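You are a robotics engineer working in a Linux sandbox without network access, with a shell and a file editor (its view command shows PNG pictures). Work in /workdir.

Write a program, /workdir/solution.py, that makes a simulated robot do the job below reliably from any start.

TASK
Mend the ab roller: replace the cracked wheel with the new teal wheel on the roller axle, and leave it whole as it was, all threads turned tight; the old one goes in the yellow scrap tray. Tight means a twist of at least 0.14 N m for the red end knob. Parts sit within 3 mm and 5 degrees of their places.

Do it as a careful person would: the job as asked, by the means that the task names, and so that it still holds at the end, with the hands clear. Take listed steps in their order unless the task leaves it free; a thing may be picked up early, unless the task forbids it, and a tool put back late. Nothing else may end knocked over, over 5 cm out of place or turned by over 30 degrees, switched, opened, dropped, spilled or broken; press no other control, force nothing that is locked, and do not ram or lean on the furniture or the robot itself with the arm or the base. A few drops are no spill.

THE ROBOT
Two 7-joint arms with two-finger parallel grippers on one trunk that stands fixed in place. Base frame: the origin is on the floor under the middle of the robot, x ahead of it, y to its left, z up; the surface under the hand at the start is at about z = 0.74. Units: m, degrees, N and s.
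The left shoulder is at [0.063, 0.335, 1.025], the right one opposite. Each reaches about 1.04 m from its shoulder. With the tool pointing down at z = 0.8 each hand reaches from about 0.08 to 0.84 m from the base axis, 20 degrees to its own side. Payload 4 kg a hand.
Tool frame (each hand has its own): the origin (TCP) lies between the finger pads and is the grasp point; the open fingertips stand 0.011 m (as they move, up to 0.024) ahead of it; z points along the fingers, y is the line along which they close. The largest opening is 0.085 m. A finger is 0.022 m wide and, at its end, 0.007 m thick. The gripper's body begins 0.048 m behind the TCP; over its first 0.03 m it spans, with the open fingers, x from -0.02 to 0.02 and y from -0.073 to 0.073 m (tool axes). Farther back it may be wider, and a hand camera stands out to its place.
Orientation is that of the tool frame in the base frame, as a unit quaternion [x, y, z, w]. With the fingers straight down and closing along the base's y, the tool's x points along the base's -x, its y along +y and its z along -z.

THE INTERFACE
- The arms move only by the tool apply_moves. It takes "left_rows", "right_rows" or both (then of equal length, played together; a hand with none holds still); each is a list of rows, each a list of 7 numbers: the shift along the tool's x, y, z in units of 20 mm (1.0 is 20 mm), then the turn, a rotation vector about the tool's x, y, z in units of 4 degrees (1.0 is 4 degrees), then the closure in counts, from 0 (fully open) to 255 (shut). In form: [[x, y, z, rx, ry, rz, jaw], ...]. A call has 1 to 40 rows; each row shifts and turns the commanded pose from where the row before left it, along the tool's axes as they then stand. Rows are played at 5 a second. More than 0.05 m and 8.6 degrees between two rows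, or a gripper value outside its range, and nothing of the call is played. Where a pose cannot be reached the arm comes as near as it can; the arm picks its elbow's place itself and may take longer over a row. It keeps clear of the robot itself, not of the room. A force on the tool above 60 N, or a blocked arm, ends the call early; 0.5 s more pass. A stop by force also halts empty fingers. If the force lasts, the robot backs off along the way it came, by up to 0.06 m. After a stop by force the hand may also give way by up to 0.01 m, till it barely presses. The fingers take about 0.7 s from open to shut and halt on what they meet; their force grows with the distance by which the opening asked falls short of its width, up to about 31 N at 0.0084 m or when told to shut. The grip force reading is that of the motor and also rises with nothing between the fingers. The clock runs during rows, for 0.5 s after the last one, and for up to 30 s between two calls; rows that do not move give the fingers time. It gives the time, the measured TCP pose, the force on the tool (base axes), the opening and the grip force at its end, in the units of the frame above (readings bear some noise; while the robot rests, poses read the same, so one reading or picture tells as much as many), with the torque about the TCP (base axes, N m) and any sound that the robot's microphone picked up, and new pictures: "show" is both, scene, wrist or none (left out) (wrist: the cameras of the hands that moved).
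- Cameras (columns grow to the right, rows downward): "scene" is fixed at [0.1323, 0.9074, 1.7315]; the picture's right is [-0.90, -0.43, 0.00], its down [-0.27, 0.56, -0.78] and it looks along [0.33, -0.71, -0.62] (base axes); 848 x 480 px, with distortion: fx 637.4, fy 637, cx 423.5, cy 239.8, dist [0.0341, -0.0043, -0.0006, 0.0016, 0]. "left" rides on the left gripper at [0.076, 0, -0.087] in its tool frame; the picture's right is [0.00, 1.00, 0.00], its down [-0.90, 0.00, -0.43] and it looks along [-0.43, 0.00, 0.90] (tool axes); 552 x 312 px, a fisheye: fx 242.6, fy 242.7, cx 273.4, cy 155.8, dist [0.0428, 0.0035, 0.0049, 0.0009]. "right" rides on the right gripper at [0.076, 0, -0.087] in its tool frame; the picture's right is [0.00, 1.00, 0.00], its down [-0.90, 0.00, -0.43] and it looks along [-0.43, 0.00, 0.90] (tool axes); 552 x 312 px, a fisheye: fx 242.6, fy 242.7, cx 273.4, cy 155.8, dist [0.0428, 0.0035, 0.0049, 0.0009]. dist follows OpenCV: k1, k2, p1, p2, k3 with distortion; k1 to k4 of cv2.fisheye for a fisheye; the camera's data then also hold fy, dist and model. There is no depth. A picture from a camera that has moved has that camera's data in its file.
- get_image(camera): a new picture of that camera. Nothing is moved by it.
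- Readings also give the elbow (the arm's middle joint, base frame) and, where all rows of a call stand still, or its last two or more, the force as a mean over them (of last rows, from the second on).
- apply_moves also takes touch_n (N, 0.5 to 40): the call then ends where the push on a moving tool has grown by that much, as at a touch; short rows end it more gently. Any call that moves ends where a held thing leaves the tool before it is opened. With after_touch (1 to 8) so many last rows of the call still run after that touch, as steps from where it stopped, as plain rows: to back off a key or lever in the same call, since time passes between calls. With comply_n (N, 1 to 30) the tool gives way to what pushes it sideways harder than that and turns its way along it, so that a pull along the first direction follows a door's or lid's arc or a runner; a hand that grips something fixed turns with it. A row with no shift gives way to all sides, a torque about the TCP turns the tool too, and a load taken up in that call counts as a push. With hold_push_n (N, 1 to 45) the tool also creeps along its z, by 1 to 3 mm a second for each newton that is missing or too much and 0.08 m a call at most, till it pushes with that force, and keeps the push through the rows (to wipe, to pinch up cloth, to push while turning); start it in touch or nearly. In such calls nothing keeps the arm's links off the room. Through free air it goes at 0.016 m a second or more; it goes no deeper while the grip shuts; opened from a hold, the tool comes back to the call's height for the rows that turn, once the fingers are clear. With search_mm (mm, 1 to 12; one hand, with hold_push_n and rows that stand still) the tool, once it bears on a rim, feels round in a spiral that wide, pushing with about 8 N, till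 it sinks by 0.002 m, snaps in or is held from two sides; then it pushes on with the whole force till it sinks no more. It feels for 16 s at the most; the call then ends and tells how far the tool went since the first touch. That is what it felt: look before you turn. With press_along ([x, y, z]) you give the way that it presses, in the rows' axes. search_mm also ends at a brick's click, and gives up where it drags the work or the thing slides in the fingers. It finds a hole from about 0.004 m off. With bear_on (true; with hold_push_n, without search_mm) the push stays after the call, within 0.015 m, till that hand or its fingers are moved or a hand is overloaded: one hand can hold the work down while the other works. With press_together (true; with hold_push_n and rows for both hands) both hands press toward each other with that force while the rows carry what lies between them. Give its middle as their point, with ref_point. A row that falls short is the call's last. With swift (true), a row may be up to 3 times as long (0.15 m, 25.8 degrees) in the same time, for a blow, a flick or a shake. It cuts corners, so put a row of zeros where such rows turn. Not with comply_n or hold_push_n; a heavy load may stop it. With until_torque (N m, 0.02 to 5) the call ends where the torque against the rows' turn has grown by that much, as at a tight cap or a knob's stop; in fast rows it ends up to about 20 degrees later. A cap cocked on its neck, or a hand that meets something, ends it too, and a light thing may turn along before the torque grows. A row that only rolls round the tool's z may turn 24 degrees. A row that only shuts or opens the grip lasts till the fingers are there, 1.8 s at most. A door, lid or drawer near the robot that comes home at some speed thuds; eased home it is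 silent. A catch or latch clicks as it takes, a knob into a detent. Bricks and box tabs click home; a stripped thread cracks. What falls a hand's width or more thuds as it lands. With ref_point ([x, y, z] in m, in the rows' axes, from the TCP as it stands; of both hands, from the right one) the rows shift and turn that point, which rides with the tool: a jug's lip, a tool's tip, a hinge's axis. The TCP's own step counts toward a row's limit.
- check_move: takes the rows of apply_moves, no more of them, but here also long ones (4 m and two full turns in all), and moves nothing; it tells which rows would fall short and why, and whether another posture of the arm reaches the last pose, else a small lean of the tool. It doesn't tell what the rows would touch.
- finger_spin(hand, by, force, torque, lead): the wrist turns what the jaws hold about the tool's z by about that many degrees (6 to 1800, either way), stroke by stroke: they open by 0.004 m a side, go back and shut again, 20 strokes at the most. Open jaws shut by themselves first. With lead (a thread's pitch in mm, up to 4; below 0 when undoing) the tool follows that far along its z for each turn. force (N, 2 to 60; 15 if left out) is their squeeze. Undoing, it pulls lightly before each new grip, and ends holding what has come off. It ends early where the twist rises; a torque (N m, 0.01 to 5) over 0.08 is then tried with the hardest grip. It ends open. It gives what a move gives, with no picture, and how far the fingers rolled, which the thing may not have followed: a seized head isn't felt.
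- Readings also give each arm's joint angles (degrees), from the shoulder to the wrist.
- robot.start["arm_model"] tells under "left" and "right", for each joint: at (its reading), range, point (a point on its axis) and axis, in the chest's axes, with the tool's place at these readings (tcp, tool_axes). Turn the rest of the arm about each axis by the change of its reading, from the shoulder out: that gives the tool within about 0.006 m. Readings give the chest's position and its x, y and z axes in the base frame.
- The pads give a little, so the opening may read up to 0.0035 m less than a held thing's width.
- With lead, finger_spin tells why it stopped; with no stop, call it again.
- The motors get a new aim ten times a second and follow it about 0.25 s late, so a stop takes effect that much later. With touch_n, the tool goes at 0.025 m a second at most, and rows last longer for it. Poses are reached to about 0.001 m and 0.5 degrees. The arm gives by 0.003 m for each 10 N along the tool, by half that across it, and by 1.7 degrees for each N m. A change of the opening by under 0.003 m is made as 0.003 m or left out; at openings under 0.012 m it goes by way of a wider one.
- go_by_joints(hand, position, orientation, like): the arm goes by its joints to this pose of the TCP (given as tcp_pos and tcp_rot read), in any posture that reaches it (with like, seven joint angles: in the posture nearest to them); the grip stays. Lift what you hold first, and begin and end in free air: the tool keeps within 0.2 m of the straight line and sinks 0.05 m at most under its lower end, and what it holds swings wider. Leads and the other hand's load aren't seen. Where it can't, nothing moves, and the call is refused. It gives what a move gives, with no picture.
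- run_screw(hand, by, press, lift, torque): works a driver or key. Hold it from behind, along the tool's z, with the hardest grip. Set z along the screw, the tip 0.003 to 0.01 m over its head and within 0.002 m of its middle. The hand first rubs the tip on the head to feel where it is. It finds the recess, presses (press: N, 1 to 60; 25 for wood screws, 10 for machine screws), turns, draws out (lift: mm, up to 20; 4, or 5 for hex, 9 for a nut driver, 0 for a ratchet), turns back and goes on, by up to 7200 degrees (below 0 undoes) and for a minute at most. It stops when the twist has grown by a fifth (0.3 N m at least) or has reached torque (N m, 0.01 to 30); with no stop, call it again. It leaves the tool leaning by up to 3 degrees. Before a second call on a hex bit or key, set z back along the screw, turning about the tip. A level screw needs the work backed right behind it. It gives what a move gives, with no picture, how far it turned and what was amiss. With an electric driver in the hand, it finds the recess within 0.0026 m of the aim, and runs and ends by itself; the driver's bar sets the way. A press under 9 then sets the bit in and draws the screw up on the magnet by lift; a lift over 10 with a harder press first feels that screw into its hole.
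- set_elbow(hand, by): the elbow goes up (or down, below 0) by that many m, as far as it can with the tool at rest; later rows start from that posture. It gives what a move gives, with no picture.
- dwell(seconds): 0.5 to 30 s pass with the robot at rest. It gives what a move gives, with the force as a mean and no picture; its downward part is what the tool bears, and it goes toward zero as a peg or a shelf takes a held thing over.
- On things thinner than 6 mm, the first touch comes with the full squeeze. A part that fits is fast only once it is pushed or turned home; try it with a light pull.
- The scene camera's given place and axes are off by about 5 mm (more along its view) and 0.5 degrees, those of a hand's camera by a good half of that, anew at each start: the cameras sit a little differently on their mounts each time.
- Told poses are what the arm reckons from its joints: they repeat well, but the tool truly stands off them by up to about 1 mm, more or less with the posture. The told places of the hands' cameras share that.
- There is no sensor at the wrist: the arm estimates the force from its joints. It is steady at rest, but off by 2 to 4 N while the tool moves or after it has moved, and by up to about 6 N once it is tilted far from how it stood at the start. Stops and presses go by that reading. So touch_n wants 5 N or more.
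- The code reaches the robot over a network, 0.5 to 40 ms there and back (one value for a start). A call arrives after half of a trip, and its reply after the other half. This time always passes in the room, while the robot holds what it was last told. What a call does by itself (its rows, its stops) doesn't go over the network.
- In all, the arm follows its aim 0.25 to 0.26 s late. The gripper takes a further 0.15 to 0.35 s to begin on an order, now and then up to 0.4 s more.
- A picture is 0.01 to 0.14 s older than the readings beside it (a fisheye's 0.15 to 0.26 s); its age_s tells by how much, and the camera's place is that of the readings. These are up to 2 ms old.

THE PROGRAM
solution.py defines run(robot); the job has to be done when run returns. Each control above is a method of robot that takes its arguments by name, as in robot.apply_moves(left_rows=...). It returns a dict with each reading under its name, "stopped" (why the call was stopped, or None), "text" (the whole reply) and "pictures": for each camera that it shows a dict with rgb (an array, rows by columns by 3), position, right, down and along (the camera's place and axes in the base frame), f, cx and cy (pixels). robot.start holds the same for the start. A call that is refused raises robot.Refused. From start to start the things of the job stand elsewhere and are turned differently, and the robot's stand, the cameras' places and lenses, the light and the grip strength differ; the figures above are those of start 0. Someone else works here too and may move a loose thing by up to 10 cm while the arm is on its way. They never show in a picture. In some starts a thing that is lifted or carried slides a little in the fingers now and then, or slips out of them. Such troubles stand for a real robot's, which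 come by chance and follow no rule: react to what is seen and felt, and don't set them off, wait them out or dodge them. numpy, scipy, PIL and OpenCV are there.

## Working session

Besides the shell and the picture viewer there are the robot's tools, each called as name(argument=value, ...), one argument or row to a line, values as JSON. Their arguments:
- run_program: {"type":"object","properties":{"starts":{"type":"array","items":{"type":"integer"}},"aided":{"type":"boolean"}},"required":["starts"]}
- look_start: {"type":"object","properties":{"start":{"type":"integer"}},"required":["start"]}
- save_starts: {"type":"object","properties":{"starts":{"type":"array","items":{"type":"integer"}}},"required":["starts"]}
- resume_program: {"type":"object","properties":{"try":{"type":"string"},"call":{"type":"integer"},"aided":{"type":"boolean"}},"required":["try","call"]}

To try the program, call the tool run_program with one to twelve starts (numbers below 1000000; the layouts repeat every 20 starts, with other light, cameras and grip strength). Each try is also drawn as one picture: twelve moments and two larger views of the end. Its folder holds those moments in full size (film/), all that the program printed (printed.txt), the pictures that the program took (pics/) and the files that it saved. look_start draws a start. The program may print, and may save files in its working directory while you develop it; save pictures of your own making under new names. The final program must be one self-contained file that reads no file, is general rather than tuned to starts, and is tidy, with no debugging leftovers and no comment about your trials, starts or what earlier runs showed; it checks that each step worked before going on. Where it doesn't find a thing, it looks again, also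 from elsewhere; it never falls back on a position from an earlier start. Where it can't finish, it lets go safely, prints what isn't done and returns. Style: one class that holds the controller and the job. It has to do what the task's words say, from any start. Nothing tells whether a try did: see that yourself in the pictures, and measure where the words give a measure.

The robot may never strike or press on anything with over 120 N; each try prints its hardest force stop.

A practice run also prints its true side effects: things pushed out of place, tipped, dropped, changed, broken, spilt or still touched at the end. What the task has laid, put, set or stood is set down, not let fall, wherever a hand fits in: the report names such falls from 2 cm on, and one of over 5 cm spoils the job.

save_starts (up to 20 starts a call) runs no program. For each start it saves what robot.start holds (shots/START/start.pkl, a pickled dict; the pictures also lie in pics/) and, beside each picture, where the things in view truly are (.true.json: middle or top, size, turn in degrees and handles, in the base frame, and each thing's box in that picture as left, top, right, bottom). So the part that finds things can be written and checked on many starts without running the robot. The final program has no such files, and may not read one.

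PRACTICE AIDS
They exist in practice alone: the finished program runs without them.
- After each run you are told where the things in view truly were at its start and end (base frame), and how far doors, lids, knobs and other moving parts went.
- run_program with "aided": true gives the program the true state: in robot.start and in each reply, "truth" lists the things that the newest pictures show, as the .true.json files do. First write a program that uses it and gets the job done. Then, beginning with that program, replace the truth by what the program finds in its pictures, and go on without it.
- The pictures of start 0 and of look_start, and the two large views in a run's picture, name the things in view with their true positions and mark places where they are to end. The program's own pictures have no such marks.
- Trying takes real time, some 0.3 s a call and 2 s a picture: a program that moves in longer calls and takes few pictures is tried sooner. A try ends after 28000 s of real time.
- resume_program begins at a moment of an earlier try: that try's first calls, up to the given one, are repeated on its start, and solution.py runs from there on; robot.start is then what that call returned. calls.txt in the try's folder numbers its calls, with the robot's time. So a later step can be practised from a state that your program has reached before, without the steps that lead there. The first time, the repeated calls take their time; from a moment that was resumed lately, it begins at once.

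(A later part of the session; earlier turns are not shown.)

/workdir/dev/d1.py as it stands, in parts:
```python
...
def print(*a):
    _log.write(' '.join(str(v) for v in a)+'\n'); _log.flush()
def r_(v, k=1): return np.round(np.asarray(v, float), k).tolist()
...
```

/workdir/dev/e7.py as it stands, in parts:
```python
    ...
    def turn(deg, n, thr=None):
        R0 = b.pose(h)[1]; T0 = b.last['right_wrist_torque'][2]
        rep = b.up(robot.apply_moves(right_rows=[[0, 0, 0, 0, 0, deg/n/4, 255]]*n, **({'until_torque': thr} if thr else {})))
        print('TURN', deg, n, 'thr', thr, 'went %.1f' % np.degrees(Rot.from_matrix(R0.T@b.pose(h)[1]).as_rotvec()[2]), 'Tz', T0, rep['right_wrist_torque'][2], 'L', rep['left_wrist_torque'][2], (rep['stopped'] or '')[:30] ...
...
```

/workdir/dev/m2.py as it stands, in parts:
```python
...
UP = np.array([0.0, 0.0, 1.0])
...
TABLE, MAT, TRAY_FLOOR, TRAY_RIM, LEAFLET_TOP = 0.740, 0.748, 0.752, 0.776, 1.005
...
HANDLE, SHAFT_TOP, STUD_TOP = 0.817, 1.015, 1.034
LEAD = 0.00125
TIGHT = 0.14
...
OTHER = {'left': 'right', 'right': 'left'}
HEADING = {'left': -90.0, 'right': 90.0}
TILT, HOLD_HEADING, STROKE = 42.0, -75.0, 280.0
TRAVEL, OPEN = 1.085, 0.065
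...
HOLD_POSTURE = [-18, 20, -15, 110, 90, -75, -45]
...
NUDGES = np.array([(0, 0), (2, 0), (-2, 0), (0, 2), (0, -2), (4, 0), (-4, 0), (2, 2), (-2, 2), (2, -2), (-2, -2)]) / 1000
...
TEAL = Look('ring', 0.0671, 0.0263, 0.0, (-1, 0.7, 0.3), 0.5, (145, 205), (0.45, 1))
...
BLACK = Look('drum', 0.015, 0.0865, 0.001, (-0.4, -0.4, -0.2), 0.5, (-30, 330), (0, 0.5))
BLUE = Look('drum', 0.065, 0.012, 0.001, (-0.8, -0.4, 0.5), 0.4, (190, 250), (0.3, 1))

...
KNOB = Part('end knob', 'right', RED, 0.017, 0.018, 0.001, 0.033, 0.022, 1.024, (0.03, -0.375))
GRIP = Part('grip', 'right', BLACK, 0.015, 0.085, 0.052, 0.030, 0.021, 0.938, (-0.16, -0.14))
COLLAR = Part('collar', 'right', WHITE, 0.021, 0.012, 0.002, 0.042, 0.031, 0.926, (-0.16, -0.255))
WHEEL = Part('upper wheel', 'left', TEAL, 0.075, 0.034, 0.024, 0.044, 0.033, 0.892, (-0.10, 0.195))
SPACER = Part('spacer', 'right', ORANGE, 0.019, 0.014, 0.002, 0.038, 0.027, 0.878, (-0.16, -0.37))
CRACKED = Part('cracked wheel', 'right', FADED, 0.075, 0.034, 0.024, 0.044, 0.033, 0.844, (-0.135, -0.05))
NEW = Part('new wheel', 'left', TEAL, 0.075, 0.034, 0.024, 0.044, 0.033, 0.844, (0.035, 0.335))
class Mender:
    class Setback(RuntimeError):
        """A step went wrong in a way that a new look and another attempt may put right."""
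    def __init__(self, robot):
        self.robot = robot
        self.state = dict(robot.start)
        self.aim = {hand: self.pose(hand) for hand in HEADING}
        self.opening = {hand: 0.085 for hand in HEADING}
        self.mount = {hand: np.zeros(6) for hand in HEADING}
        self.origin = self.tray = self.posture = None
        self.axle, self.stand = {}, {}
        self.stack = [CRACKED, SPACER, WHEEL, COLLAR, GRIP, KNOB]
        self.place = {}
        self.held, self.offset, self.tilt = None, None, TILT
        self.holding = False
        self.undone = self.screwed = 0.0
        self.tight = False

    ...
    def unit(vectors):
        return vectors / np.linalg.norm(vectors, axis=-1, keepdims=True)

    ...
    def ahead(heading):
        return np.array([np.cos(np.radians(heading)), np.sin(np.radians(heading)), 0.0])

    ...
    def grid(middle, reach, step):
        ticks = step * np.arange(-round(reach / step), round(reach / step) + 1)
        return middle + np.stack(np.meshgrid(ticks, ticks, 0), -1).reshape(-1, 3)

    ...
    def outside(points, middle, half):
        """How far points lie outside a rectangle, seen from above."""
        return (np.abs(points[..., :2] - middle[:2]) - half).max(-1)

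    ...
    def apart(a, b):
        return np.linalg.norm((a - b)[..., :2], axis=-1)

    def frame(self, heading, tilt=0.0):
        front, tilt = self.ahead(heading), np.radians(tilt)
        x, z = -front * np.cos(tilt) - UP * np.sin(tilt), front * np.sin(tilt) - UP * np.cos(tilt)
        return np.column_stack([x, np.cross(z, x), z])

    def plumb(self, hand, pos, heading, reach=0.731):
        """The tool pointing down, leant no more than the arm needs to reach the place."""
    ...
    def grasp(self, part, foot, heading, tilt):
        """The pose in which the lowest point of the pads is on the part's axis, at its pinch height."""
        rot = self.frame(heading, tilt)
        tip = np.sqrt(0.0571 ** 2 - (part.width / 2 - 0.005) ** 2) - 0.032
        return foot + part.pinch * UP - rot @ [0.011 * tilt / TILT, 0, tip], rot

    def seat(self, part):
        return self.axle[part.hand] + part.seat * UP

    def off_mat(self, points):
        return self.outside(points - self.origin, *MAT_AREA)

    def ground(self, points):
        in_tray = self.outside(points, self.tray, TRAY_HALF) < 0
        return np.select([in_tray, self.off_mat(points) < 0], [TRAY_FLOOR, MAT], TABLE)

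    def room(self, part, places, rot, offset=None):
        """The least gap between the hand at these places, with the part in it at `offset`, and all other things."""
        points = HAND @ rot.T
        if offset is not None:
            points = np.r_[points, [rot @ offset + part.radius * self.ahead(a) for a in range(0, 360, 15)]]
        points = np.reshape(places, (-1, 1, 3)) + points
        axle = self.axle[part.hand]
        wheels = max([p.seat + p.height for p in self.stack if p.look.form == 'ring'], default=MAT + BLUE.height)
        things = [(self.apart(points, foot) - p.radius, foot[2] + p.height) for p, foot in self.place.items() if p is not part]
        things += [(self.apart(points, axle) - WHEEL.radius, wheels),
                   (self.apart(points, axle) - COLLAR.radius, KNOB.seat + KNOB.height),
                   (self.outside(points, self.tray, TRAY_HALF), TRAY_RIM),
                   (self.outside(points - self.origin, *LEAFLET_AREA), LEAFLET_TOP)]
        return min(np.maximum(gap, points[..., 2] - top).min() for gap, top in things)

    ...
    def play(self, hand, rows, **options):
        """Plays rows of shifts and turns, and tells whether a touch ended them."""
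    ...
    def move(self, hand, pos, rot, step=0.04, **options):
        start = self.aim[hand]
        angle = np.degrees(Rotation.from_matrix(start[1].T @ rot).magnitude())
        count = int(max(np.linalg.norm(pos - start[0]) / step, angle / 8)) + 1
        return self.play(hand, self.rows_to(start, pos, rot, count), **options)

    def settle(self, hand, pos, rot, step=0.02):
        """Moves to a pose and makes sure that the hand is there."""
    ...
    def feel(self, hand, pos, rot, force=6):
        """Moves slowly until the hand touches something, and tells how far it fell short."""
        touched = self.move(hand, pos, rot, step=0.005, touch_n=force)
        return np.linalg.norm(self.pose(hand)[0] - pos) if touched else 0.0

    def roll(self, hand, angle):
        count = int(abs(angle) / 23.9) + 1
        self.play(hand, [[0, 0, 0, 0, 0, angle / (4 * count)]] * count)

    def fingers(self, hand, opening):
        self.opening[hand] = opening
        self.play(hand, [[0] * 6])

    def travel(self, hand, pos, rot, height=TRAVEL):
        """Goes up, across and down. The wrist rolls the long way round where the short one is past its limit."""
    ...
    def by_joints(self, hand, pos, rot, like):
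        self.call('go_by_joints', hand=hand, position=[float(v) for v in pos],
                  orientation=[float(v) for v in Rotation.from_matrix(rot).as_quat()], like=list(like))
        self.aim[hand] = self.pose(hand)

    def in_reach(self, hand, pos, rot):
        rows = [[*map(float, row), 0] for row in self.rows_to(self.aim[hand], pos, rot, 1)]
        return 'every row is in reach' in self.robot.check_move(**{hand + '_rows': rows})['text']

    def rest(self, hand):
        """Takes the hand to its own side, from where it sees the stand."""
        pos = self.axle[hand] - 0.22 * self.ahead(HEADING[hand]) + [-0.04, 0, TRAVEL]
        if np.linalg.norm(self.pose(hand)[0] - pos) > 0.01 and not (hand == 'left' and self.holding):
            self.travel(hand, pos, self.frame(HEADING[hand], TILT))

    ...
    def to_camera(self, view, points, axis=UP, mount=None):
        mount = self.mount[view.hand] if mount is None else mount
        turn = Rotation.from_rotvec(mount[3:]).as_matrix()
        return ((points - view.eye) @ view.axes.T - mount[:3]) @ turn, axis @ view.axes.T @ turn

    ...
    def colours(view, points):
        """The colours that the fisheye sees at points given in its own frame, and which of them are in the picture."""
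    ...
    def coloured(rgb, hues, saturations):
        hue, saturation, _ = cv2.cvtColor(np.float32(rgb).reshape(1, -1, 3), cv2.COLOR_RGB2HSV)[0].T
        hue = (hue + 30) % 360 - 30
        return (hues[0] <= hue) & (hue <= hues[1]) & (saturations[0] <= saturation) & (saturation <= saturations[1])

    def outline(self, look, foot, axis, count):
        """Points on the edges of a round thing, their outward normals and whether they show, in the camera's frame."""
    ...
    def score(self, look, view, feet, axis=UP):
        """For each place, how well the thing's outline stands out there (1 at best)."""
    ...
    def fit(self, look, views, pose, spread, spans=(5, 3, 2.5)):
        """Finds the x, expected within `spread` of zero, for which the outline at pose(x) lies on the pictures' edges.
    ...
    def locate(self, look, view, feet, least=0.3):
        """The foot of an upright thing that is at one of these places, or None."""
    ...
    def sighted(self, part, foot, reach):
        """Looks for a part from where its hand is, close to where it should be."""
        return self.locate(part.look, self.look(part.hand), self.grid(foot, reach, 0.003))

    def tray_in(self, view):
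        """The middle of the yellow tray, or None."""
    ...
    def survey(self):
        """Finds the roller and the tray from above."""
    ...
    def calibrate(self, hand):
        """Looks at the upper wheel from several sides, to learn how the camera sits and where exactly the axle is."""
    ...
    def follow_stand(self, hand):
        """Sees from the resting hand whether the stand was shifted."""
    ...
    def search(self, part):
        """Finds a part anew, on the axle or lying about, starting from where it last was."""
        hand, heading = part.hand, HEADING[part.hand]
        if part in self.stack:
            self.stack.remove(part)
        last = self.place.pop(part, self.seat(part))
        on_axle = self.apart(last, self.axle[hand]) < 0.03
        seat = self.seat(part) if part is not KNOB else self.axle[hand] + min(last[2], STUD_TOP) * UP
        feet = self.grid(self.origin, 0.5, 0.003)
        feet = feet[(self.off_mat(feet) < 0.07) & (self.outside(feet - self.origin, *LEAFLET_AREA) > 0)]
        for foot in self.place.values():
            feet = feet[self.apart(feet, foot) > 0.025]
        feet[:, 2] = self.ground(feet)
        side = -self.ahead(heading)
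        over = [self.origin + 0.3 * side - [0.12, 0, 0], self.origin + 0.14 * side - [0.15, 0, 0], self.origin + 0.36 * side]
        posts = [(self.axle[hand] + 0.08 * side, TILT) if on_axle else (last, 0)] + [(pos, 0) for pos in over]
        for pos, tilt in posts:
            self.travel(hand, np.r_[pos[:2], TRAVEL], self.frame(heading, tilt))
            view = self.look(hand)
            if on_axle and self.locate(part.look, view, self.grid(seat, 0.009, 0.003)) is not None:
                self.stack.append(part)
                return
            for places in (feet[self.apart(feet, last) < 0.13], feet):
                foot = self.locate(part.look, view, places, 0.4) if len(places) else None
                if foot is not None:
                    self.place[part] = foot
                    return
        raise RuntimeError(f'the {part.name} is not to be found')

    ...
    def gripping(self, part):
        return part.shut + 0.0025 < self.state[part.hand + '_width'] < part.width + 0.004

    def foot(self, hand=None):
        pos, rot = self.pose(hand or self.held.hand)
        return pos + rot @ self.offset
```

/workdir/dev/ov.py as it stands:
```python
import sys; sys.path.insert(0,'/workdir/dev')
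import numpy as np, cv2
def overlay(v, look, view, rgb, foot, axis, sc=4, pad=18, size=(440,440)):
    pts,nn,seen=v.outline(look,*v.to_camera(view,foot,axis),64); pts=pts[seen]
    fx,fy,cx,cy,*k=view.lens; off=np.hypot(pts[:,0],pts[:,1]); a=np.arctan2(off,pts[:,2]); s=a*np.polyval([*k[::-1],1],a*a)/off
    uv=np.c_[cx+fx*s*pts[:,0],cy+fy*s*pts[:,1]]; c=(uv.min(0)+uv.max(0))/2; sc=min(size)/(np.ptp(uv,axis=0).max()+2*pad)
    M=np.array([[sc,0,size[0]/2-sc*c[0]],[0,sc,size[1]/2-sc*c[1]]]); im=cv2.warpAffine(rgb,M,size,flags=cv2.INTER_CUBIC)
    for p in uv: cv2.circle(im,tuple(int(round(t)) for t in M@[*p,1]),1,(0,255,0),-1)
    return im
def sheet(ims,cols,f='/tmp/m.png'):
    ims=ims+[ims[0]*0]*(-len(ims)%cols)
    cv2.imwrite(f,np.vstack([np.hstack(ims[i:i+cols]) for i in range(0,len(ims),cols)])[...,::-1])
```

```bash
cd /workdir && python - <<'E'
s=open('dev/m2.py').read()
s=s[:s.index("    def foot(self, hand=None):")]
s=s.replace("""            points = np.r_[points, [rot @ offset + part.radius * self.ahead(a) for a in range(0, 360, 15)]]""",
"""            rim = part.radius * np.array([self.ahead(angle) for angle in range(0, 360, 15)])
            points = np.r_[points, rot @ offset + rim, rot @ offset + rim / 2]""")
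s=s.replace("""            self.travel(hand, np.r_[pos[:2], TRAVEL], self.frame(heading, tilt))
""","""            pos = np.r_[pos[:2], TRAVEL]
            self.travel(hand, pos, self.frame(heading, tilt) if tilt else self.plumb(hand, pos, heading, 0.72))
""")
s=s.replace("self.undone = self.screwed = 0.0","self.undone = self.screwed = self.strength = 0.0")
s+='''    def foot(self):
        pos, rot = self.pose(self.held.hand)
        return pos + rot @ self.offset

    @staticmethod
    def hover(pos, rot):
        return pos - 0.05 * rot[:, 2] + 0.03 * UP

    def close_on(self, part):
        self.fingers(part.hand, part.shut)
        if not self.gripping(part):
            raise self.Setback('the fingers did not close on it')

    def take_up(self, part, foot, tilt):
        """Notes that the gripped part now goes with the hand."""
        pos, rot = self.pose(part.hand)
        self.held, self.offset, self.tilt = part, rot.T @ (foot - pos) * [1, 0, 1], tilt
        self.place.pop(part, None)
        if part in self.stack:
            self.stack.remove(part)

    def release(self, opening=OPEN):
        """Opens the hand over a part that has come to rest, on the axle or beside it."""
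        part, foot = self.held, self.foot()
        self.held = None
        if self.apart(foot, self.axle[part.hand]) < 0.03:
            self.stack.append(part)
        else:
            self.place[part] = np.r_[foot[:2], self.ground(foot)]
        self.fingers(part.hand, opening)

    def measure_hold(self):
        """Sees how the held part sits between the fingers, for it may have slid."""
        part, hand = self.held, self.held.hand
        view = self.look(hand)
        look = part.look._replace(radius=self.state[hand + '_width'] / 2 + 0.0005) if part is GRIP else part.look
        (pos, rot), pinched = self.pose(hand), self.foot() + part.pinch * UP
        side, front = rot[:, 1], np.cross(rot[:, 1], UP)

        def pose(x):
            axis = np.cos(x[3]) * UP + np.sin(x[3]) * front
            return pinched + x[..., :3] @ [front, side, UP] - part.pinch * axis, axis

        slides = np.array(list(product(range(-8, 9, 2), [0], range(-14, 9, 2), (-100, -50, 0, 50, 100)))) / 1000
        scores = [self.score(look, view, foot[None], axis)[0] for foot, axis in map(pose, slides)]
        slide = slides[np.argmax(scores - np.abs(slides) @ [2, 0, 0, 0.3])]
        x, share = self.fit(look, [view], lambda x: pose(slide + x), [0.005, 0.002, 0.005, 0.05], (8, 5, 3, 2.5))
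        if share > 0.4:
            self.offset = rot.T @ (pose(slide + x)[0] - pos)
            lean = np.degrees(slide[3] + x[3])
            if abs(lean) > 2.5 and part is not KNOB:
                self.tilt += lean

    def carry(self, foot, rot):
        """Takes the held part to a place, no higher than the things on the way need."""
        hand = self.held.hand
        (start, turned), end = self.pose(hand), foot - rot @ self.offset
        for height in max(start[2], end[2]) + np.arange(0, 0.4, 0.02):
            way = np.linspace([*start[:2], height], [*end[:2], height], 16)
            if min(self.room(self.held, way, r, self.offset) for r in (turned, rot)) > 0.012:
                break
        self.travel(hand, end, rot, height)

    def approach(self, part):
        """A heading and tilt with which the hand gets at a loose part, the usual ones if there is room."""
        def gap(way):
            target, rot = self.grasp(part, self.place[part], *way)
            return min(self.room(part, [target, self.hover(target, rot)], rot), 0.006)

        tilts, turns = (0, TILT) if part is KNOB else (TILT, 0), (0, 20, -20, 40, -40, 60, -60, 90, -90)
        for way in sorted([(HEADING[part.hand] + turn, tilt) for tilt in tilts for turn in turns], key=gap, reverse=True):
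            if gap(way) > -0.006 and self.in_reach(part.hand, *self.grasp(part, self.place[part], *way)):
                return way
        raise RuntimeError(f'the hand cannot get at the {part.name}')

    def pick(self, part):
        """Picks a loose part up."""
        hand, way = part.hand, self.approach(part)
        target, rot = self.grasp(part, self.place[part], *way)
        hover = self.hover(target, rot)
        self.opening[hand] = OPEN
        self.travel(hand, hover, rot)
        foot = self.sighted(part, self.place[part], 0.015)
        if foot is None:
            raise self.Setback('it is not where it was')
        self.place[part] = foot
        target = self.grasp(part, foot, *way)[0]
        self.settle(hand, target + 0.025 * UP, rot)
        if self.sighted(part, foot, 0.003) is None:
            self.move(hand, hover, rot)
            if self.sighted(part, foot, 0.003) is None:
                raise self.Setback('it is not where it was')
            self.settle(hand, target + 0.025 * UP, rot)
        if self.feel(hand, target, rot) > 0.004:
            raise self.Setback('the fingers met something')
        self.close_on(part)
        self.take_up(part, foot, way[1])
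        out = (foot - self.axle[hand]) * [1, 1, 0]
        overhang = max(WHEEL.radius + part.radius + 0.02 - np.linalg.norm(out), 0)
        self.move(hand, target + 0.02 * UP + overhang * self.unit(out), rot, step=0.01)

    def free_spot(self):
        """A place on the mat for the held part, as near to its own spot as there is room."""
        part = self.held
        wish, rot = self.origin + [*part.spot, MAT], self.frame(HEADING[part.hand], self.tilt)
        spots = self.grid(wish, 0.2, 0.02)
        for spot in sorted(spots[self.off_mat(spots) < -part.radius], key=lambda spot: self.apart(spot, wish)):
            if self.room(part, spot - rot @ self.offset, rot, self.offset) > 0.008:
                return spot
        raise RuntimeError(f'there is no room on the mat for the {part.name}')

    def set_down(self, foot):
        part, hand = self.held, self.held.hand
        rot = self.frame(HEADING[hand], self.tilt)
        target = foot - rot @ self.offset
        self.carry(foot + 0.03 * UP, rot)
        if self.feel(hand, target - 0.02 * UP, rot) > 0.032:
            self.move(hand, target + 0.1 * UP, rot)
            self.measure_hold()
            raise self.Setback('it met something before it was down')
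        self.release()
        self.move(hand, self.hover(target, rot), rot)
        found = self.sighted(part, foot, 0.015)
        if found is None:
            raise self.Setback('it is not where it was set down')
        self.place[part] = found

    def lift_off(self):
        """Draws the held part up and off the axle."""
        hand = self.held.hand
        (pos, rot), height = self.aim[hand], self.foot()[2]
        if self.feel(hand, pos + (STUD_TOP + 0.025 - height) * UP, rot, 12):
            self.feel(hand, pos + (self.held.seat - 0.005 - height) * UP, rot, 10)
            self.release()
            raise self.Setback('it jams on the axle')
        self.measure_hold()

    def take_off(self, part):
        hand = part.hand
        target, rot = self.grasp(part, self.seat(part), HEADING[hand], TILT)
        self.opening[hand] = OPEN
        self.travel(hand, target - 0.085 * rot[:, 2], rot)
        self.follow_stand(OTHER[hand])
        target = self.grasp(part, self.seat(part), HEADING[hand], TILT)[0]
        self.settle(hand, target + 0.012 * UP, rot)
        if self.feel(hand, target, rot) > 0.004:
            raise self.Setback('the fingers met something')
        self.close_on(part)
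        self.take_up(part, self.seat(part), TILT)
        self.lift_off()

    def fetch(self, part):
        """Gets a part into its hand from wherever it is."""
        self.rest(OTHER[part.hand])
        if self.held is part:
            return
        if part not in self.stack:
            self.pick(part)
        elif part is KNOB:
            self.unscrew()
        else:
            self.take_off(part)

    def fetch_to_fit(self, part):
        """Only a tilted hand can go down beside the axle, and only an upright one can turn the knob."""
        self.fetch(part)
        if (self.tilt < TILT / 2) != (part is KNOB):
            self.set_down(self.free_spot())
            self.fetch_to_fit(part)

    def park(self, part):
        self.fetch(part)
        self.set_down(self.free_spot())

    def scrap(self, part):
        self.fetch(part)
        self.carry(self.tray + 0.25 * UP, self.frame(HEADING[part.hand], self.tilt))
        tray = self.tray_in(self.look(OTHER[part.hand]))
        self.tray = self.tray if tray is None else tray
        self.set_down(self.tray)

    def put_on(self, part):
        """Slides a part down the axle and leaves it on its seat."""
        hand, front = part.hand, self.ahead(HEADING[part.hand])
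        self.fetch_to_fit(part)
        self.carry(self.axle[hand] + (STUD_TOP + 0.025) * UP, self.frame(HEADING[hand], self.tilt))
        self.follow_stand(OTHER[hand])
        self.measure_hold()
        rot = self.frame(HEADING[hand], self.tilt)
        for nudge in NUDGES:
            base = self.axle[hand] + nudge @ [front, rot[:, 1]] - rot @ self.offset
            self.settle(hand, base + (min(self.foot()[2], STUD_TOP) + 0.006) * UP, rot)
            if not self.feel(hand, base + (SHAFT_TOP - 0.015) * UP, rot):
                self.feel(hand, base + (part.seat + 0.012) * UP, rot, 10)
                self.feel(hand, base + (part.seat - 0.012) * UP, rot)
                break
        if abs(self.foot()[2] - part.seat) > 0.005:
            self.lift_off()
            raise self.Setback('it does not go down to its seat')
        self.release()
        self.move(hand, self.pose(hand)[0] - 0.085 * rot[:, 2], rot, step=0.02)

    # ---------------------------------------------------------------- the knob

    def clear_of_holder(self, part):
        across = self.ahead(HOLD_HEADING + 90)
        return part in self.place and abs((self.place[part] - self.axle['left']) @ across) > 0.11

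    def hold_axle(self, squeeze):
        """The axle turns freely in its stand, so the left hand holds it by the lower handle, from the side."""
        if self.holding and self.opening['left'] < GRIP.width:
            return
        self.rest('right')
        self.release_axle()
        self.follow_stand('right')
        rot = self.frame(HOLD_HEADING + 180, -85)
        target = self.axle['left'] + HANDLE * UP - 0.01 * rot[:, 2]
        back = target - 0.11 * rot[:, 2]
        self.travel('left', self.axle['left'] + [-0.04, 0.2, 1.17], self.frame(HEADING['left'], TILT))
        self.posture = self.state['left_joint angles']
        self.by_joints('left', [*back[:2], 1.17], rot, HOLD_POSTURE)
        self.holding, self.opening['left'] = True, 0.055
        self.move('left', back + 0.05 * UP, rot)
        if self.feel('left', back, rot, 10) > 0.004:
            raise self.Setback('the way to the lower handle is not free')
        self.settle('left', target - 0.095 * rot[:, 2], rot)
        if self.feel('left', target, rot, 8) > 0.004:
            raise self.Setback('the way to the lower handle is not free')
        self.fingers('left', GRIP.width - 0.0084 * squeeze)
        if abs(self.state['left_width'] - GRIP.width) > 0.004:
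            self.fingers('left', 0.055)
            raise self.Setback('the fingers did not close on the lower handle')
        self.strength = max(self.strength, self.state['left_gripper_force'])

    def release_axle(self):
        if self.holding:
            self.fingers('left', 0.055)
            pos, rot = self.pose('left')
            back = pos - max(0.12 - self.apart(pos, self.axle['left']), 0) * rot[:, 2]
            self.move('left', back, rot, step=0.02)
            self.move('left', np.r_[back[:2], 1.17], rot)
            self.by_joints('left', self.axle['left'] + [-0.04, 0.2, 1.17], self.frame(HEADING['left'], TILT), self.posture)
            self.holding = False
        self.rest('left')

    def over_stud(self, height, heading):
        """The pose of the right hand that grips the knob when its foot is at this height."""
        pos = self.axle['right'] + (height + 0.0235) * UP
        return pos, self.plumb('right', pos + 0.002 * UP, heading)

    def stroke(self, angle):
        """Turns the knob, clockwise from above, and follows the thread."""
        count = int(abs(angle) / 47.9) + 1
        half = [[0, 0, 0, 0, 0, angle / (8 * count)]] * count
        self.play('right', half + [[0, 0, angle / 360 * LEAD / 0.02, 0, 0, 0]] + half)

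    def thread_holds(self, heading):
        """Pulls lightly at the knob. One that is free is left lifted."""
        pos, rot = self.aim['right']
        high = pos + 0.012 * UP
        caught = self.move('right', high, self.plumb('right', high, heading), step=0.003, touch_n=7)
        if caught:
            self.move('right', pos, rot)
        return caught

    def twist(self):
        """The torque between the two hands about the axle, up to a constant."""
        return (self.state['right_wrist_torque'][2] - self.state['left_wrist_torque'][2]) / 2

    def unscrew(self):
        self.hold_axle(1.5)
        self.opening['right'] = 0.05
        self.travel('right', *self.over_stud(KNOB.seat + 0.04, 70))
        for turned in STROKE * np.arange(16):
            height = min(KNOB.seat + turned / 360 * LEAD, STUD_TOP - 0.003)
            self.settle('right', *self.over_stud(height, 70), step=0.01)
            self.close_on(KNOB)
            self.stroke(-STROKE)
            self.undone = max(self.undone, turned + STROKE)
            if not self.thread_holds(70 + STROKE):
                self.take_up(KNOB, self.pose('right')[0] - 0.0235 * UP, 0)
                self.move('right', *self.over_stud(STUD_TOP + 0.025, 70 + STROKE))
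                self.measure_hold()
                return
            self.fingers('right', 0.046)
            self.roll('right', STROKE)
        raise RuntimeError('the end knob does not come off')

    def start_thread(self, part):
        """Sets the knob on the stud and gives it its first turn. The hand stays shut until the thread holds."""
        self.hold_axle(min(26 / self.strength, 1.5))
        self.fetch_to_fit(part)
        self.carry(self.axle['right'] + (STUD_TOP + 0.025) * UP, self.over_stud(STUD_TOP + 0.025, 350)[1])
        self.measure_hold()
        for nudge in NUDGES:
            rot = self.over_stud(STUD_TOP, 350)[1]
            base = self.axle['right'] + [*nudge, 0] - rot @ self.offset
            self.settle('right', base + (STUD_TOP + 0.008) * UP, self.over_stud(STUD_TOP + 0.008, 350)[1])
            self.feel('right', base + (STUD_TOP - 0.012) * UP, rot, 7)
            self.stroke(STROKE)
            if self.thread_holds(350 - STROKE):
                self.screwed = STROKE
                self.release(0.046)
                self.roll('right', -STROKE)
                return
            self.roll('right', -STROKE)
        raise self.Setback('the thread does not take')

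    def tighten(self, part):
        """Screws the knob home. The holding hand's squeeze limits the twist: beyond that the axle slips in it."""
        if self.apart(self.pose('right')[0], self.axle['right']) > 0.005:
            self.travel('right', *self.over_stud(STUD_TOP + 0.03, 350))
        while self.screwed < self.undone + 3 * STROKE:
            height = max(STUD_TOP - 0.0025 - self.screwed / 360 * LEAD, part.seat)
            self.settle('right', *self.over_stud(height, 350), step=0.01)
            self.close_on(part)
            step = STROKE if self.screwed + 2.5 * STROKE < self.undone else STROKE / 8
            slack, turned, rising = self.twist(), 0, False
            while turned < STROKE and not rising:
                self.stroke(step)
                turned, rising = turned + step, self.twist() - slack > TIGHT + 0.03
            if rising:
                self.stroke(10)
            self.screwed += turned
            loaded = self.twist()
            self.fingers('right', 0.046)
            self.tight = loaded - self.twist() > TIGHT + 0.03 and self.screwed > self.undone / 2
            if self.tight:
                self.move('right', *self.over_stud(STUD_TOP + 0.03, 350 - turned))
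                return
            self.roll('right', -turned)
        self.move('right', *self.over_stud(STUD_TOP + 0.03, 350))
        raise RuntimeError('the end knob does not get tight')

    # ---------------------------------------------------------------- the job

    def back_off(self, hand):
        self.fingers(hand, OPEN)
        pos, rot = self.pose(hand)
        self.move(hand, self.hover(pos, rot), rot, step=0.02)

    def achieve(self, part, step, done):
        """Takes a step until it has worked. After a setback the part is first looked for anew."""
        for _ in range(6):
            if done(part):
                return
            try:
                step(part)
            except self.Setback as setback:
                print(f'{part.name}: {setback}; trying again')
                if not self.held:
                    self.back_off(part.hand)
                    self.search(part)
        if not done(part):
            raise RuntimeError(f'all attempts with the {part.name} failed')

    def prepare(self):
        self.survey()
        self.move('right', np.array([0.38, -0.27, 1.17]), self.frame(0))
        for hand in HEADING:
            self.calibrate(hand)
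        self.place[NEW] = self.origin + [-0.04, 0.22, MAT]
        self.search(NEW)

    def strip(self):
        self.achieve(NEW, self.park, self.clear_of_holder)
        self.achieve(KNOB, self.park, self.place.__contains__)
        self.rest('right')
        self.release_axle()
        for part in (GRIP, COLLAR, WHEEL, SPACER):
            self.achieve(part, self.park, self.place.__contains__)

    def discard(self):
        self.achieve(CRACKED, self.scrap, lambda part: part in self.place and self.outside(self.place[part], self.tray, 0.025) < 0)

    def rebuild(self):
        for part in (NEW, SPACER, WHEEL, COLLAR, GRIP):
            self.achieve(part, self.put_on, self.stack.__contains__)

    def fasten(self):
        self.achieve(KNOB, self.start_thread, lambda part: self.screwed > 0)
        self.achieve(KNOB, self.tighten, lambda part: self.tight)

    def inspect(self):
        self.rest('right')
        self.release_axle()
        views = [self.look(hand) for hand in HEADING]
        for part in (WHEEL, GRIP, KNOB):
            if all(self.locate(part.look, view, self.grid(self.seat(part), 0.006, 0.003)) is None for view in views):
                raise RuntimeError(f'the {part.name} is not seen in its place')

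    def withdraw(self):
        """Sets down what is held and takes the hands clear, as far as that can be done."""
        if len(self.axle) == 2:
            for step in (lambda: self.held and self.set_down(self.free_spot()), lambda: self.rest('right'), self.release_axle):
                try:
                    step()
                except (RuntimeError, self.robot.Refused) as trouble:
                    print(f'While letting go: {trouble}')

    def mend(self):
        stages = [(self.prepare, 'find the roller, the tray and the new wheel'), (self.strip, 'take the roller apart'),
                  (self.discard, 'put the cracked wheel in the tray'), (self.rebuild, 'fit the new wheel and the other parts'),
                  (self.fasten, 'screw the end knob tight'), (self.inspect, 'see that the roller is whole')]
        for index, (stage, _) in enumerate(stages):
            try:
                stage()
            except (RuntimeError, self.robot.Refused) as trouble:
                self.withdraw()
                print(f'Stopped because {trouble}. Not done: ' + '; '.join(what for _, what in stages[index:]) + '.')
                return
        print('The roller is mended, its knob is tight and the cracked wheel lies in the tray.')


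def run(robot):
    Mender(robot).mend()
'''
open('dev/m2.py','w').write(s)
E
python -c "import ast;ast.parse(open('/workdir/dev/m2.py').read())"; wc -l dev/m2.py
cat > dev/t6.py <<'E'
import sys; sys.path.insert(0,'/workdir/dev')
import pickle,glob,time,collections,importlib
import numpy as np, cv2
import m2; from m2 import *
RUNS=sorted(glob.glob('/workdir/runs/01[01]_start*')); CAL=pickle.load(open('/tmp/cal.pkl','rb'))
def load(run,pat): return [pickle.load(open(f,'rb')) for f in sorted(glob.glob(run+'/'+pat))]
PART={'new teal wheel':NEW,'upper teal wheel':WHEEL,'cracked wheel':CRACKED,'red end knob':KNOB,'orange spacer':SPACER,'white collar':COLLAR,'black grip':GRIP}
class R: start=pickle.load(open('/workdir/shots/0/start.pkl','rb'))
def make(run):
    m=Mender(R); m.mount=CAL[run][0]; T=load(run,'002_survey.pkl')[0]['T']
    m.origin=np.array(T['roller axle']['centre'])*[1,1,0]; m.tray=np.r_[T['scrap']['top'][:2],.752]
    m.axle={h:m.origin+[*CAL[run][1][h],0] for h in HEADING}; return m
def info(m,look,view,foot):
    foot=m.grid(foot,.003,.0015); sc=m.score(look,view,foot); f=foot[sc.argmax()]
    x,sh=m.fit(look,[view],lambda x:(f+[*x,0],UP),[.01,.01]); f=f+[*x,0]
    p,n,s=m.outline(look,*m.to_camera(view,f),48); rgb,ins=m.colours(view,p-.003*n); hsv=cv2.cvtColor(rgb[None],cv2.COLOR_RGB2HSV)[0][s&ins]
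    if not len(hsv): return [0]*5,f
    return [sc.max(),sh,m.coloured(rgb,look.hue,look.saturation)[s&ins].sum()/s.sum(),np.median((hsv[:,0]+30)%360-30),np.median(hsv[:,1])],f
if __name__=='__main__':
    S=collections.defaultdict(list)
    for run in RUNS:
        m=make(run)
        for tag in('hover','near','parked','onaxle','seated'):
            for d in load(run,f'*_{tag}_*.pkl'):
                name=d['tag'].split(' ',1)[1]; p=PART[name]; t=d['T'][name]; foot=np.array(t['centre'])-p.height/2*UP
                if np.linalg.norm((foot-d['pose'][0])@d['pose'][1]*[0,1,0])>.01 or (run.endswith('t11') and len(S)>0 and d['T']['roller axle']['tilt']>5): continue
                S[p.name.split()[-1] if p is not CRACKED else 'cracked',{'parked':'hover','seated':'onaxle'}.get(tag,tag)].append(info(m,p.look,m.view(d['hand'],d['pic']),foot)[0])
        for d in load(run,'*_end.pkl'):
            if run.endswith('t11'): continue
            for p in (WHEEL,GRIP,KNOB): S[p.name.split()[-1],'end'].append(info(m,p.look,m.view(d['hand'],d['pic']),m.seat(p))[0])
    print('score share colour hue sat: min | max')
    for k in sorted(S):
        a=np.array(S[k]); print(k,len(a),np.round(a.min(0),2).tolist(),np.round(a.max(0)[3:],2).tolist())
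E
python dev/t6.py
```

```text
900 dev/m2.py
score share colour hue sat: min | max
('collar', 'hover') 28 [0.51, 0.42, 1.0, 24.1, 0.03] [199.15, 0.14]
('collar', 'near') 12 [0.11, 0.21, 1.0, 24.96, 0.03] [198.55, 0.15]
('collar', 'onaxle') 25 [0.79, 0.55, 1.0, 27.52, 0.03] [182.46, 0.15]
('cracked', 'hover') 12 [0.95, 0.61, 1.0, 162.42, 0.22] [183.8, 0.35]
('cracked', 'onaxle') 13 [0.73, 0.82, 0.98, 162.15, 0.21] [182.77, 0.33]
('grip', 'end') 22 [0.21, 0.38, 0.76, 25.77, 0.07] [206.17, 0.33]
('grip', 'hover') 26 [0.91, 0.74, 1.0, -7.3, 0.04] [222.58, 0.16]
('grip', 'near') 11 [0.86, 0.76, 1.0, -2.04, 0.05] [214.21, 0.15]
('grip', 'onaxle') 25 [0.54, 0.7, 1.0, 7.03, 0.04] [223.55, 0.19]
('knob', 'end') 22 [0.78, 0.83, 1.0, 0.28, 0.55] [4.87, 0.74]
('knob', 'hover') 26 [0.89, 0.92, 1.0, 1.32, 0.65] [5.01, 0.77]
('knob', 'near') 11 [0.89, 0.83, 1.0, 1.87, 0.67] [5.16, 0.79]
('spacer', 'hover') 27 [0.75, 0.9, 1.0, 22.95, 0.68] [25.96, 0.79]
('spacer', 'near') 11 [0.8, 0.87, 0.97, 21.68, 0.64] [24.5, 0.77]
('spacer', 'onaxle') 26 [0.85, 0.84, 0.86, 22.69, 0.71] [28.95, 0.81]
('wheel', 'end') 22 [0.83, 0.9, 0.88, 174.54, 0.62] [182.45, 0.73]
('wheel', 'hover') 66 [0.91, 0.92, 1.0, 172.65, 0.65] [181.68, 0.79]
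('wheel', 'near') 34 [0.86, 0.75, 1.0, 173.03, 0.65] [181.64, 0.79]
('wheel', 'onaxle') 39 [0.88, 0.9, 0.94, 173.96, 0.68] [182.59, 0.77]
```

```bash
cd /workdir && sed -i 's/for part in (WHEEL, GRIP, KNOB):/for part in (WHEEL, KNOB):/' dev/m2.py && cat > dev/t7.py <<'E'
from t6 import *
np.set_printoptions(precision=1,suppress=True)
for run in RUNS:
    m=make(run); V=[m.view(d['hand'],d['pic']) for d in load(run,'*_survey.pkl')]
    mount=m.mount; m.mount={h:np.zeros(6) for h in HEADING}; t=time.time()
    feet=m.grid(np.array([.55,0,WHEEL.seat]),.27,.003)
    e=lambda a,b: None if a is None else ((a-b)[:2]*1e3).round(1).tolist()
    r=[e(m.locate(TEAL,v,feet,.5),m.origin) for v in V]; tr=[e(m.tray_in(v),m.tray) for v in V]; m.mount=mount
    tl=[e(m.tray_in(m.view(d['hand'],d['pic'])),m.tray) for d in load(run,'*_tray.pkl')]
    print(run[-7:],'roller',r,'tray',tr,tl,round(time.time()-t,1))
    for h in HEADING:
        out=[]
        for d in load(run,'*_rest.pkl')+load(run,'*_watch*.pkl')+load(run,'*_tray.pkl')+load(run,'*_end.pkl'):
            if d['hand']==h:
                a,f=info(m,BLUE,m.view(h,d['pic']),m.axle[h]+MAT*UP); out.append([*(f-m.axle[h])[:2]*1e3,*a])
        a=np.array(out); print('    stand',h[0],a[0,:2],'range',np.ptp(a[:,:2],axis=0),'min',a[:,2:].min(0).round(2).tolist(),a[:,5:].max(0).round(2).tolist())
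E
cd dev && python t7.py
```

```text
start10 roller [[-1.6, -0.8], [1.6, -0.3]] tray [[2.0, -3.0], [6.0, -5.0]] [[2.0, -3.0]] 1.6
    stand l [-1.   0.4] range [1.2 0.7] min [0.58, 0.74, 0.71, 210.93, 0.37] [211.59, 0.41]
    stand r [ 0.2 -0.1] range [0.9 0.5] min [0.57, 0.75, 0.52, 211.41, 0.3] [212.33, 0.33]
_start6 roller [[1.3, -1.8], [2.4, -6.9]] tray [[5.0, -3.0], [8.0, -17.0]] [[4.0, -4.0]] 1.4
    stand l [ 0.2 -0.7] range [0.5 0.4] min [0.58, 0.74, 0.04, 209.41, 0.26] [212.42, 0.27]
    stand r [-0.3 -0. ] range [0.6 0.5] min [0.62, 0.75, 0.19, 213.72, 0.27] [214.19, 0.28]
_start0 roller [[-4.4, -3.4], [0.3, -0.1]] tray [[1.0, -2.0], [6.0, 0.0]] [[5.0, -5.0]] 1.3
    stand l [-0.3 -0.6] range [0.6 0.8] min [0.61, 0.74, 0.77, 206.01, 0.37] [207.29, 0.4]
    stand r [0.1 0. ] range [0.4 0.3] min [0.6, 0.74, 0.58, 210.65, 0.33] [210.84, 0.37]
_start1 roller [[-4.7, -2.5], [5.1, -1.4]] tray [[-2.0, -5.0], [9.0, -4.0]] [[2.0, -4.0]] 1.4
    stand l [-0.2 -0.9] range [0.2 0.6] min [0.6, 0.77, 0.67, 209.45, 0.35] [210.51, 0.37]
    stand r [-0.2 -1. ] range [0.3 0.4] min [0.6, 0.75, 0.73, 211.5, 0.39] [212.06, 0.42]
start11 roller [[-5.5, -3.6], [-3.8, -1.8]] tray [[0.0, -5.0], [2.0, -7.0]] [[3.0, -4.0]] 1.3
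    stand l [-0.3 -0.1] range [0.2 0.8] min [0.5, 0.66, 0.37, 210.5, 0.33] [213.88, 0.42]
    stand r [0.3 0.2] range [0.8 1.5] min [0.25, 0.4, 0.02, 175.04, 0.24] [218.09, 0.44]
start12 roller [[-0.6, -4.7], None] tray [[5.0, -6.0], [1.0, -1.0]] [[2.0, -12.0]] 1.1
    stand l [-0.6 -1.4] range [0.5 0.8] min [0.6, 0.74, 0.79, 215.65, 0.38] [215.99, 0.39]
    stand r [ 0.6 -0.5] range [0.3 0.5] min [0.61, 0.74, 0.42, 215.66, 0.29] [215.98, 0.31]
start13 roller [[-2.2, -2.5], [-1.2, -2.2]] tray [[2.0, -3.0], [0.0, -9.0]] [[3.0, -3.0]] 1.1
    stand l [ 0.1 -0.5] range [0.5 0.1] min [0.59, 0.75, 0.23, 207.26, 0.24] [210.12, 0.32]
    stand r [ 0.9 -0.2] range [0.4 0.2] min [0.6, 0.73, 0.58, 209.38, 0.32] [209.76, 0.34]
_start2 roller [[-1.6, -3.1], [4.4, -0.9]] tray [[4.0, -2.0], [10.0, -3.0]] [[3.0, -4.0]] 1.6
    stand l [-0.1 -0.4] range [0.2 0.9] min [0.61, 0.75, 0.48, 208.38, 0.3] [209.67, 0.34]
    stand r [ 0.  -0.6] range [0.3 0.5] min [0.61, 0.75, 0.4, 206.37, 0.28] [207.5, 0.35]
_start3 roller [[-1.7, 4.2], [-1.0, 3.9]] tray [[3.0, 0.0], [5.0, 2.0]] [[4.0, 0.0]] 1.6
    stand l [-0.7  0. ] range [0.3 0.6] min [0.56, 0.74, 0.52, 207.84, 0.31] [209.1, 0.36]
    stand r [ 0.9 -0.1] range [0.6 0.8] min [0.58, 0.73, 0.67, 209.41, 0.36] [210.08, 0.39]
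_start4 roller [None, [-0.3, -2.5]] tray [[7.0, 1.0], None] [] 1.4
    stand l [-0.2 -0.7] range [0. 0.] min [0.67, 0.88, 0.27, 204.42, 0.26] [204.42, 0.26]
    stand r [ 0.4 -0.5] range [0. 0.] min [0.67, 0.81, 0.12, 205.05, 0.26] [205.05, 0.26]
_start5 roller [[-1.4, -4.3], [-1.5, -0.7]] tray [[3.0, -4.0], [4.0, -2.0]] [[5.0, -7.0]] 1.5
    stand l [-0.1 -1.2] range [0.5 0.8] min [0.58, 0.75, 0.69, 213.91, 0.33] [214.85, 0.35]
    stand r [0.3 0.4] range [0.5 1.1] min [0.54, 0.74, 0.73, 210.82, 0.41] [211.31, 0.43]
_start7 roller [[0.7, -2.6], [-2.0, 2.1]] tray [[3.0, -6.0], [0.0, -1.0]] [[5.0, -5.0]] 1.5
    stand l [ 0.8 -1.3] range [0.6 0.6] min [0.61, 0.74, 0.56, 212.07, 0.32] [213.36, 0.34]
    stand r [0.3 0. ] range [0.2 0.4] min [0.6, 0.74, 0.73, 210.32, 0.39] [210.7, 0.4]
_start8 roller [[-0.1, -0.4], [-0.3, -2.4]] tray [[4.0, -4.0], [3.0, -7.0]] [[3.0, -3.0]] 1.4
    stand l [-0.1 -0.4] range [0.3 0.5] min [0.57, 0.73, 0.37, 208.29, 0.29] [209.3, 0.31]
    stand r [-0.  -0.1] range [0.3 0.5] min [0.6, 0.74, 0.19, 209.75, 0.27] [211.1, 0.3]
_start9 roller [[-2.6, 1.6], [-1.0, 5.7]] tray [[0.0, -1.0], [3.0, 5.0]] [[0.0, -1.0]] 1.3
    stand l [-0.9 -0.5] range [0.8 0.5] min [0.58, 0.74, 0.69, 212.18, 0.36] [213.03, 0.4]
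    stand r [ 0.1 -0.8] range [0.4 0.5] min [0.6, 0.73, 0.71, 211.45, 0.36] [213.14, 0.37]
```

```bash
cd /workdir/dev && sed -i 's/0.4, (190, 250), (0.3, 1))/0.4, (185, 250), (0.12, 1))/' m2.py && python - <<'E'
from t6 import *
import ov
ims=[]
for run,pat in (('start12','*_tray.pkl'),('start0','*_tray.pkl'),('start6','002_survey.pkl'),('start4','001_survey.pkl')):
    run=[r for r in RUNS if r.endswith(run)][0]; m=make(run); d=load(run,pat)[0]; v=m.view(d['hand'],d['pic'])
    P=m.grid(np.r_[m.tray[:2],.762],.17,.001); n=round(len(P)**.5); rgb,ins=m.colours(v,m.to_camera(v,P)[0].reshape(n,n,3))
    y=m.coloured(rgb,(38,70),(.7,1)).reshape(n,n); im=rgb.clip(0,255).astype(np.uint8).copy(); cv2.rectangle(im,(75,75),(265,265),(255,0,0),1)
    ims+= [im, np.uint8(np.dstack([y*255]*3))]
    hsv=cv2.cvtColor(rgb,cv2.COLOR_RGB2HSV); print([hsv[r,c].round(2).tolist() for r,c in((170,120),(275,120),(100,120),(170,70))])
ov.sheet(ims,4)
E
```

```text
[[46.400001525878906, 0.7400000095367432, 235.61000061035156], [44.38999938964844, 0.27000001072883606, 70.5], [45.099998474121094, 0.7699999809265137, 118.08999633789062], [38.880001068115234, 0.20999999344348907, 180.91000366210938]]
[[47.970001220703125, 0.7699999809265137, 210.3000030517578], [51.66999816894531, 0.44999998807907104, 70.4000015258789], [47.83000183105469, 0.7799999713897705, 111.91000366210938], [60.029998779296875, 0.10999999940395355, 168.52999877929688]]
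[[45.15999984741211, 0.75, 171.25999450683594], [41.720001220703125, 0.09000000357627869, 111.69000244140625], [44.349998474121094, 0.7099999785423279, 175.30999755859375], [57.41999816894531, 0.10000000149011612, 66.01000213623047]]
[[44.560001373291016, 0.7900000214576721, 226.50999450683594], [84.83000183105469, 0.03999999910593033, 90.86000061035156], [42.83000183105469, 0.7300000190734863, 164.6699981689453], [51.84000015258789, 0.11999999731779099, 155.3800048828125]]
```

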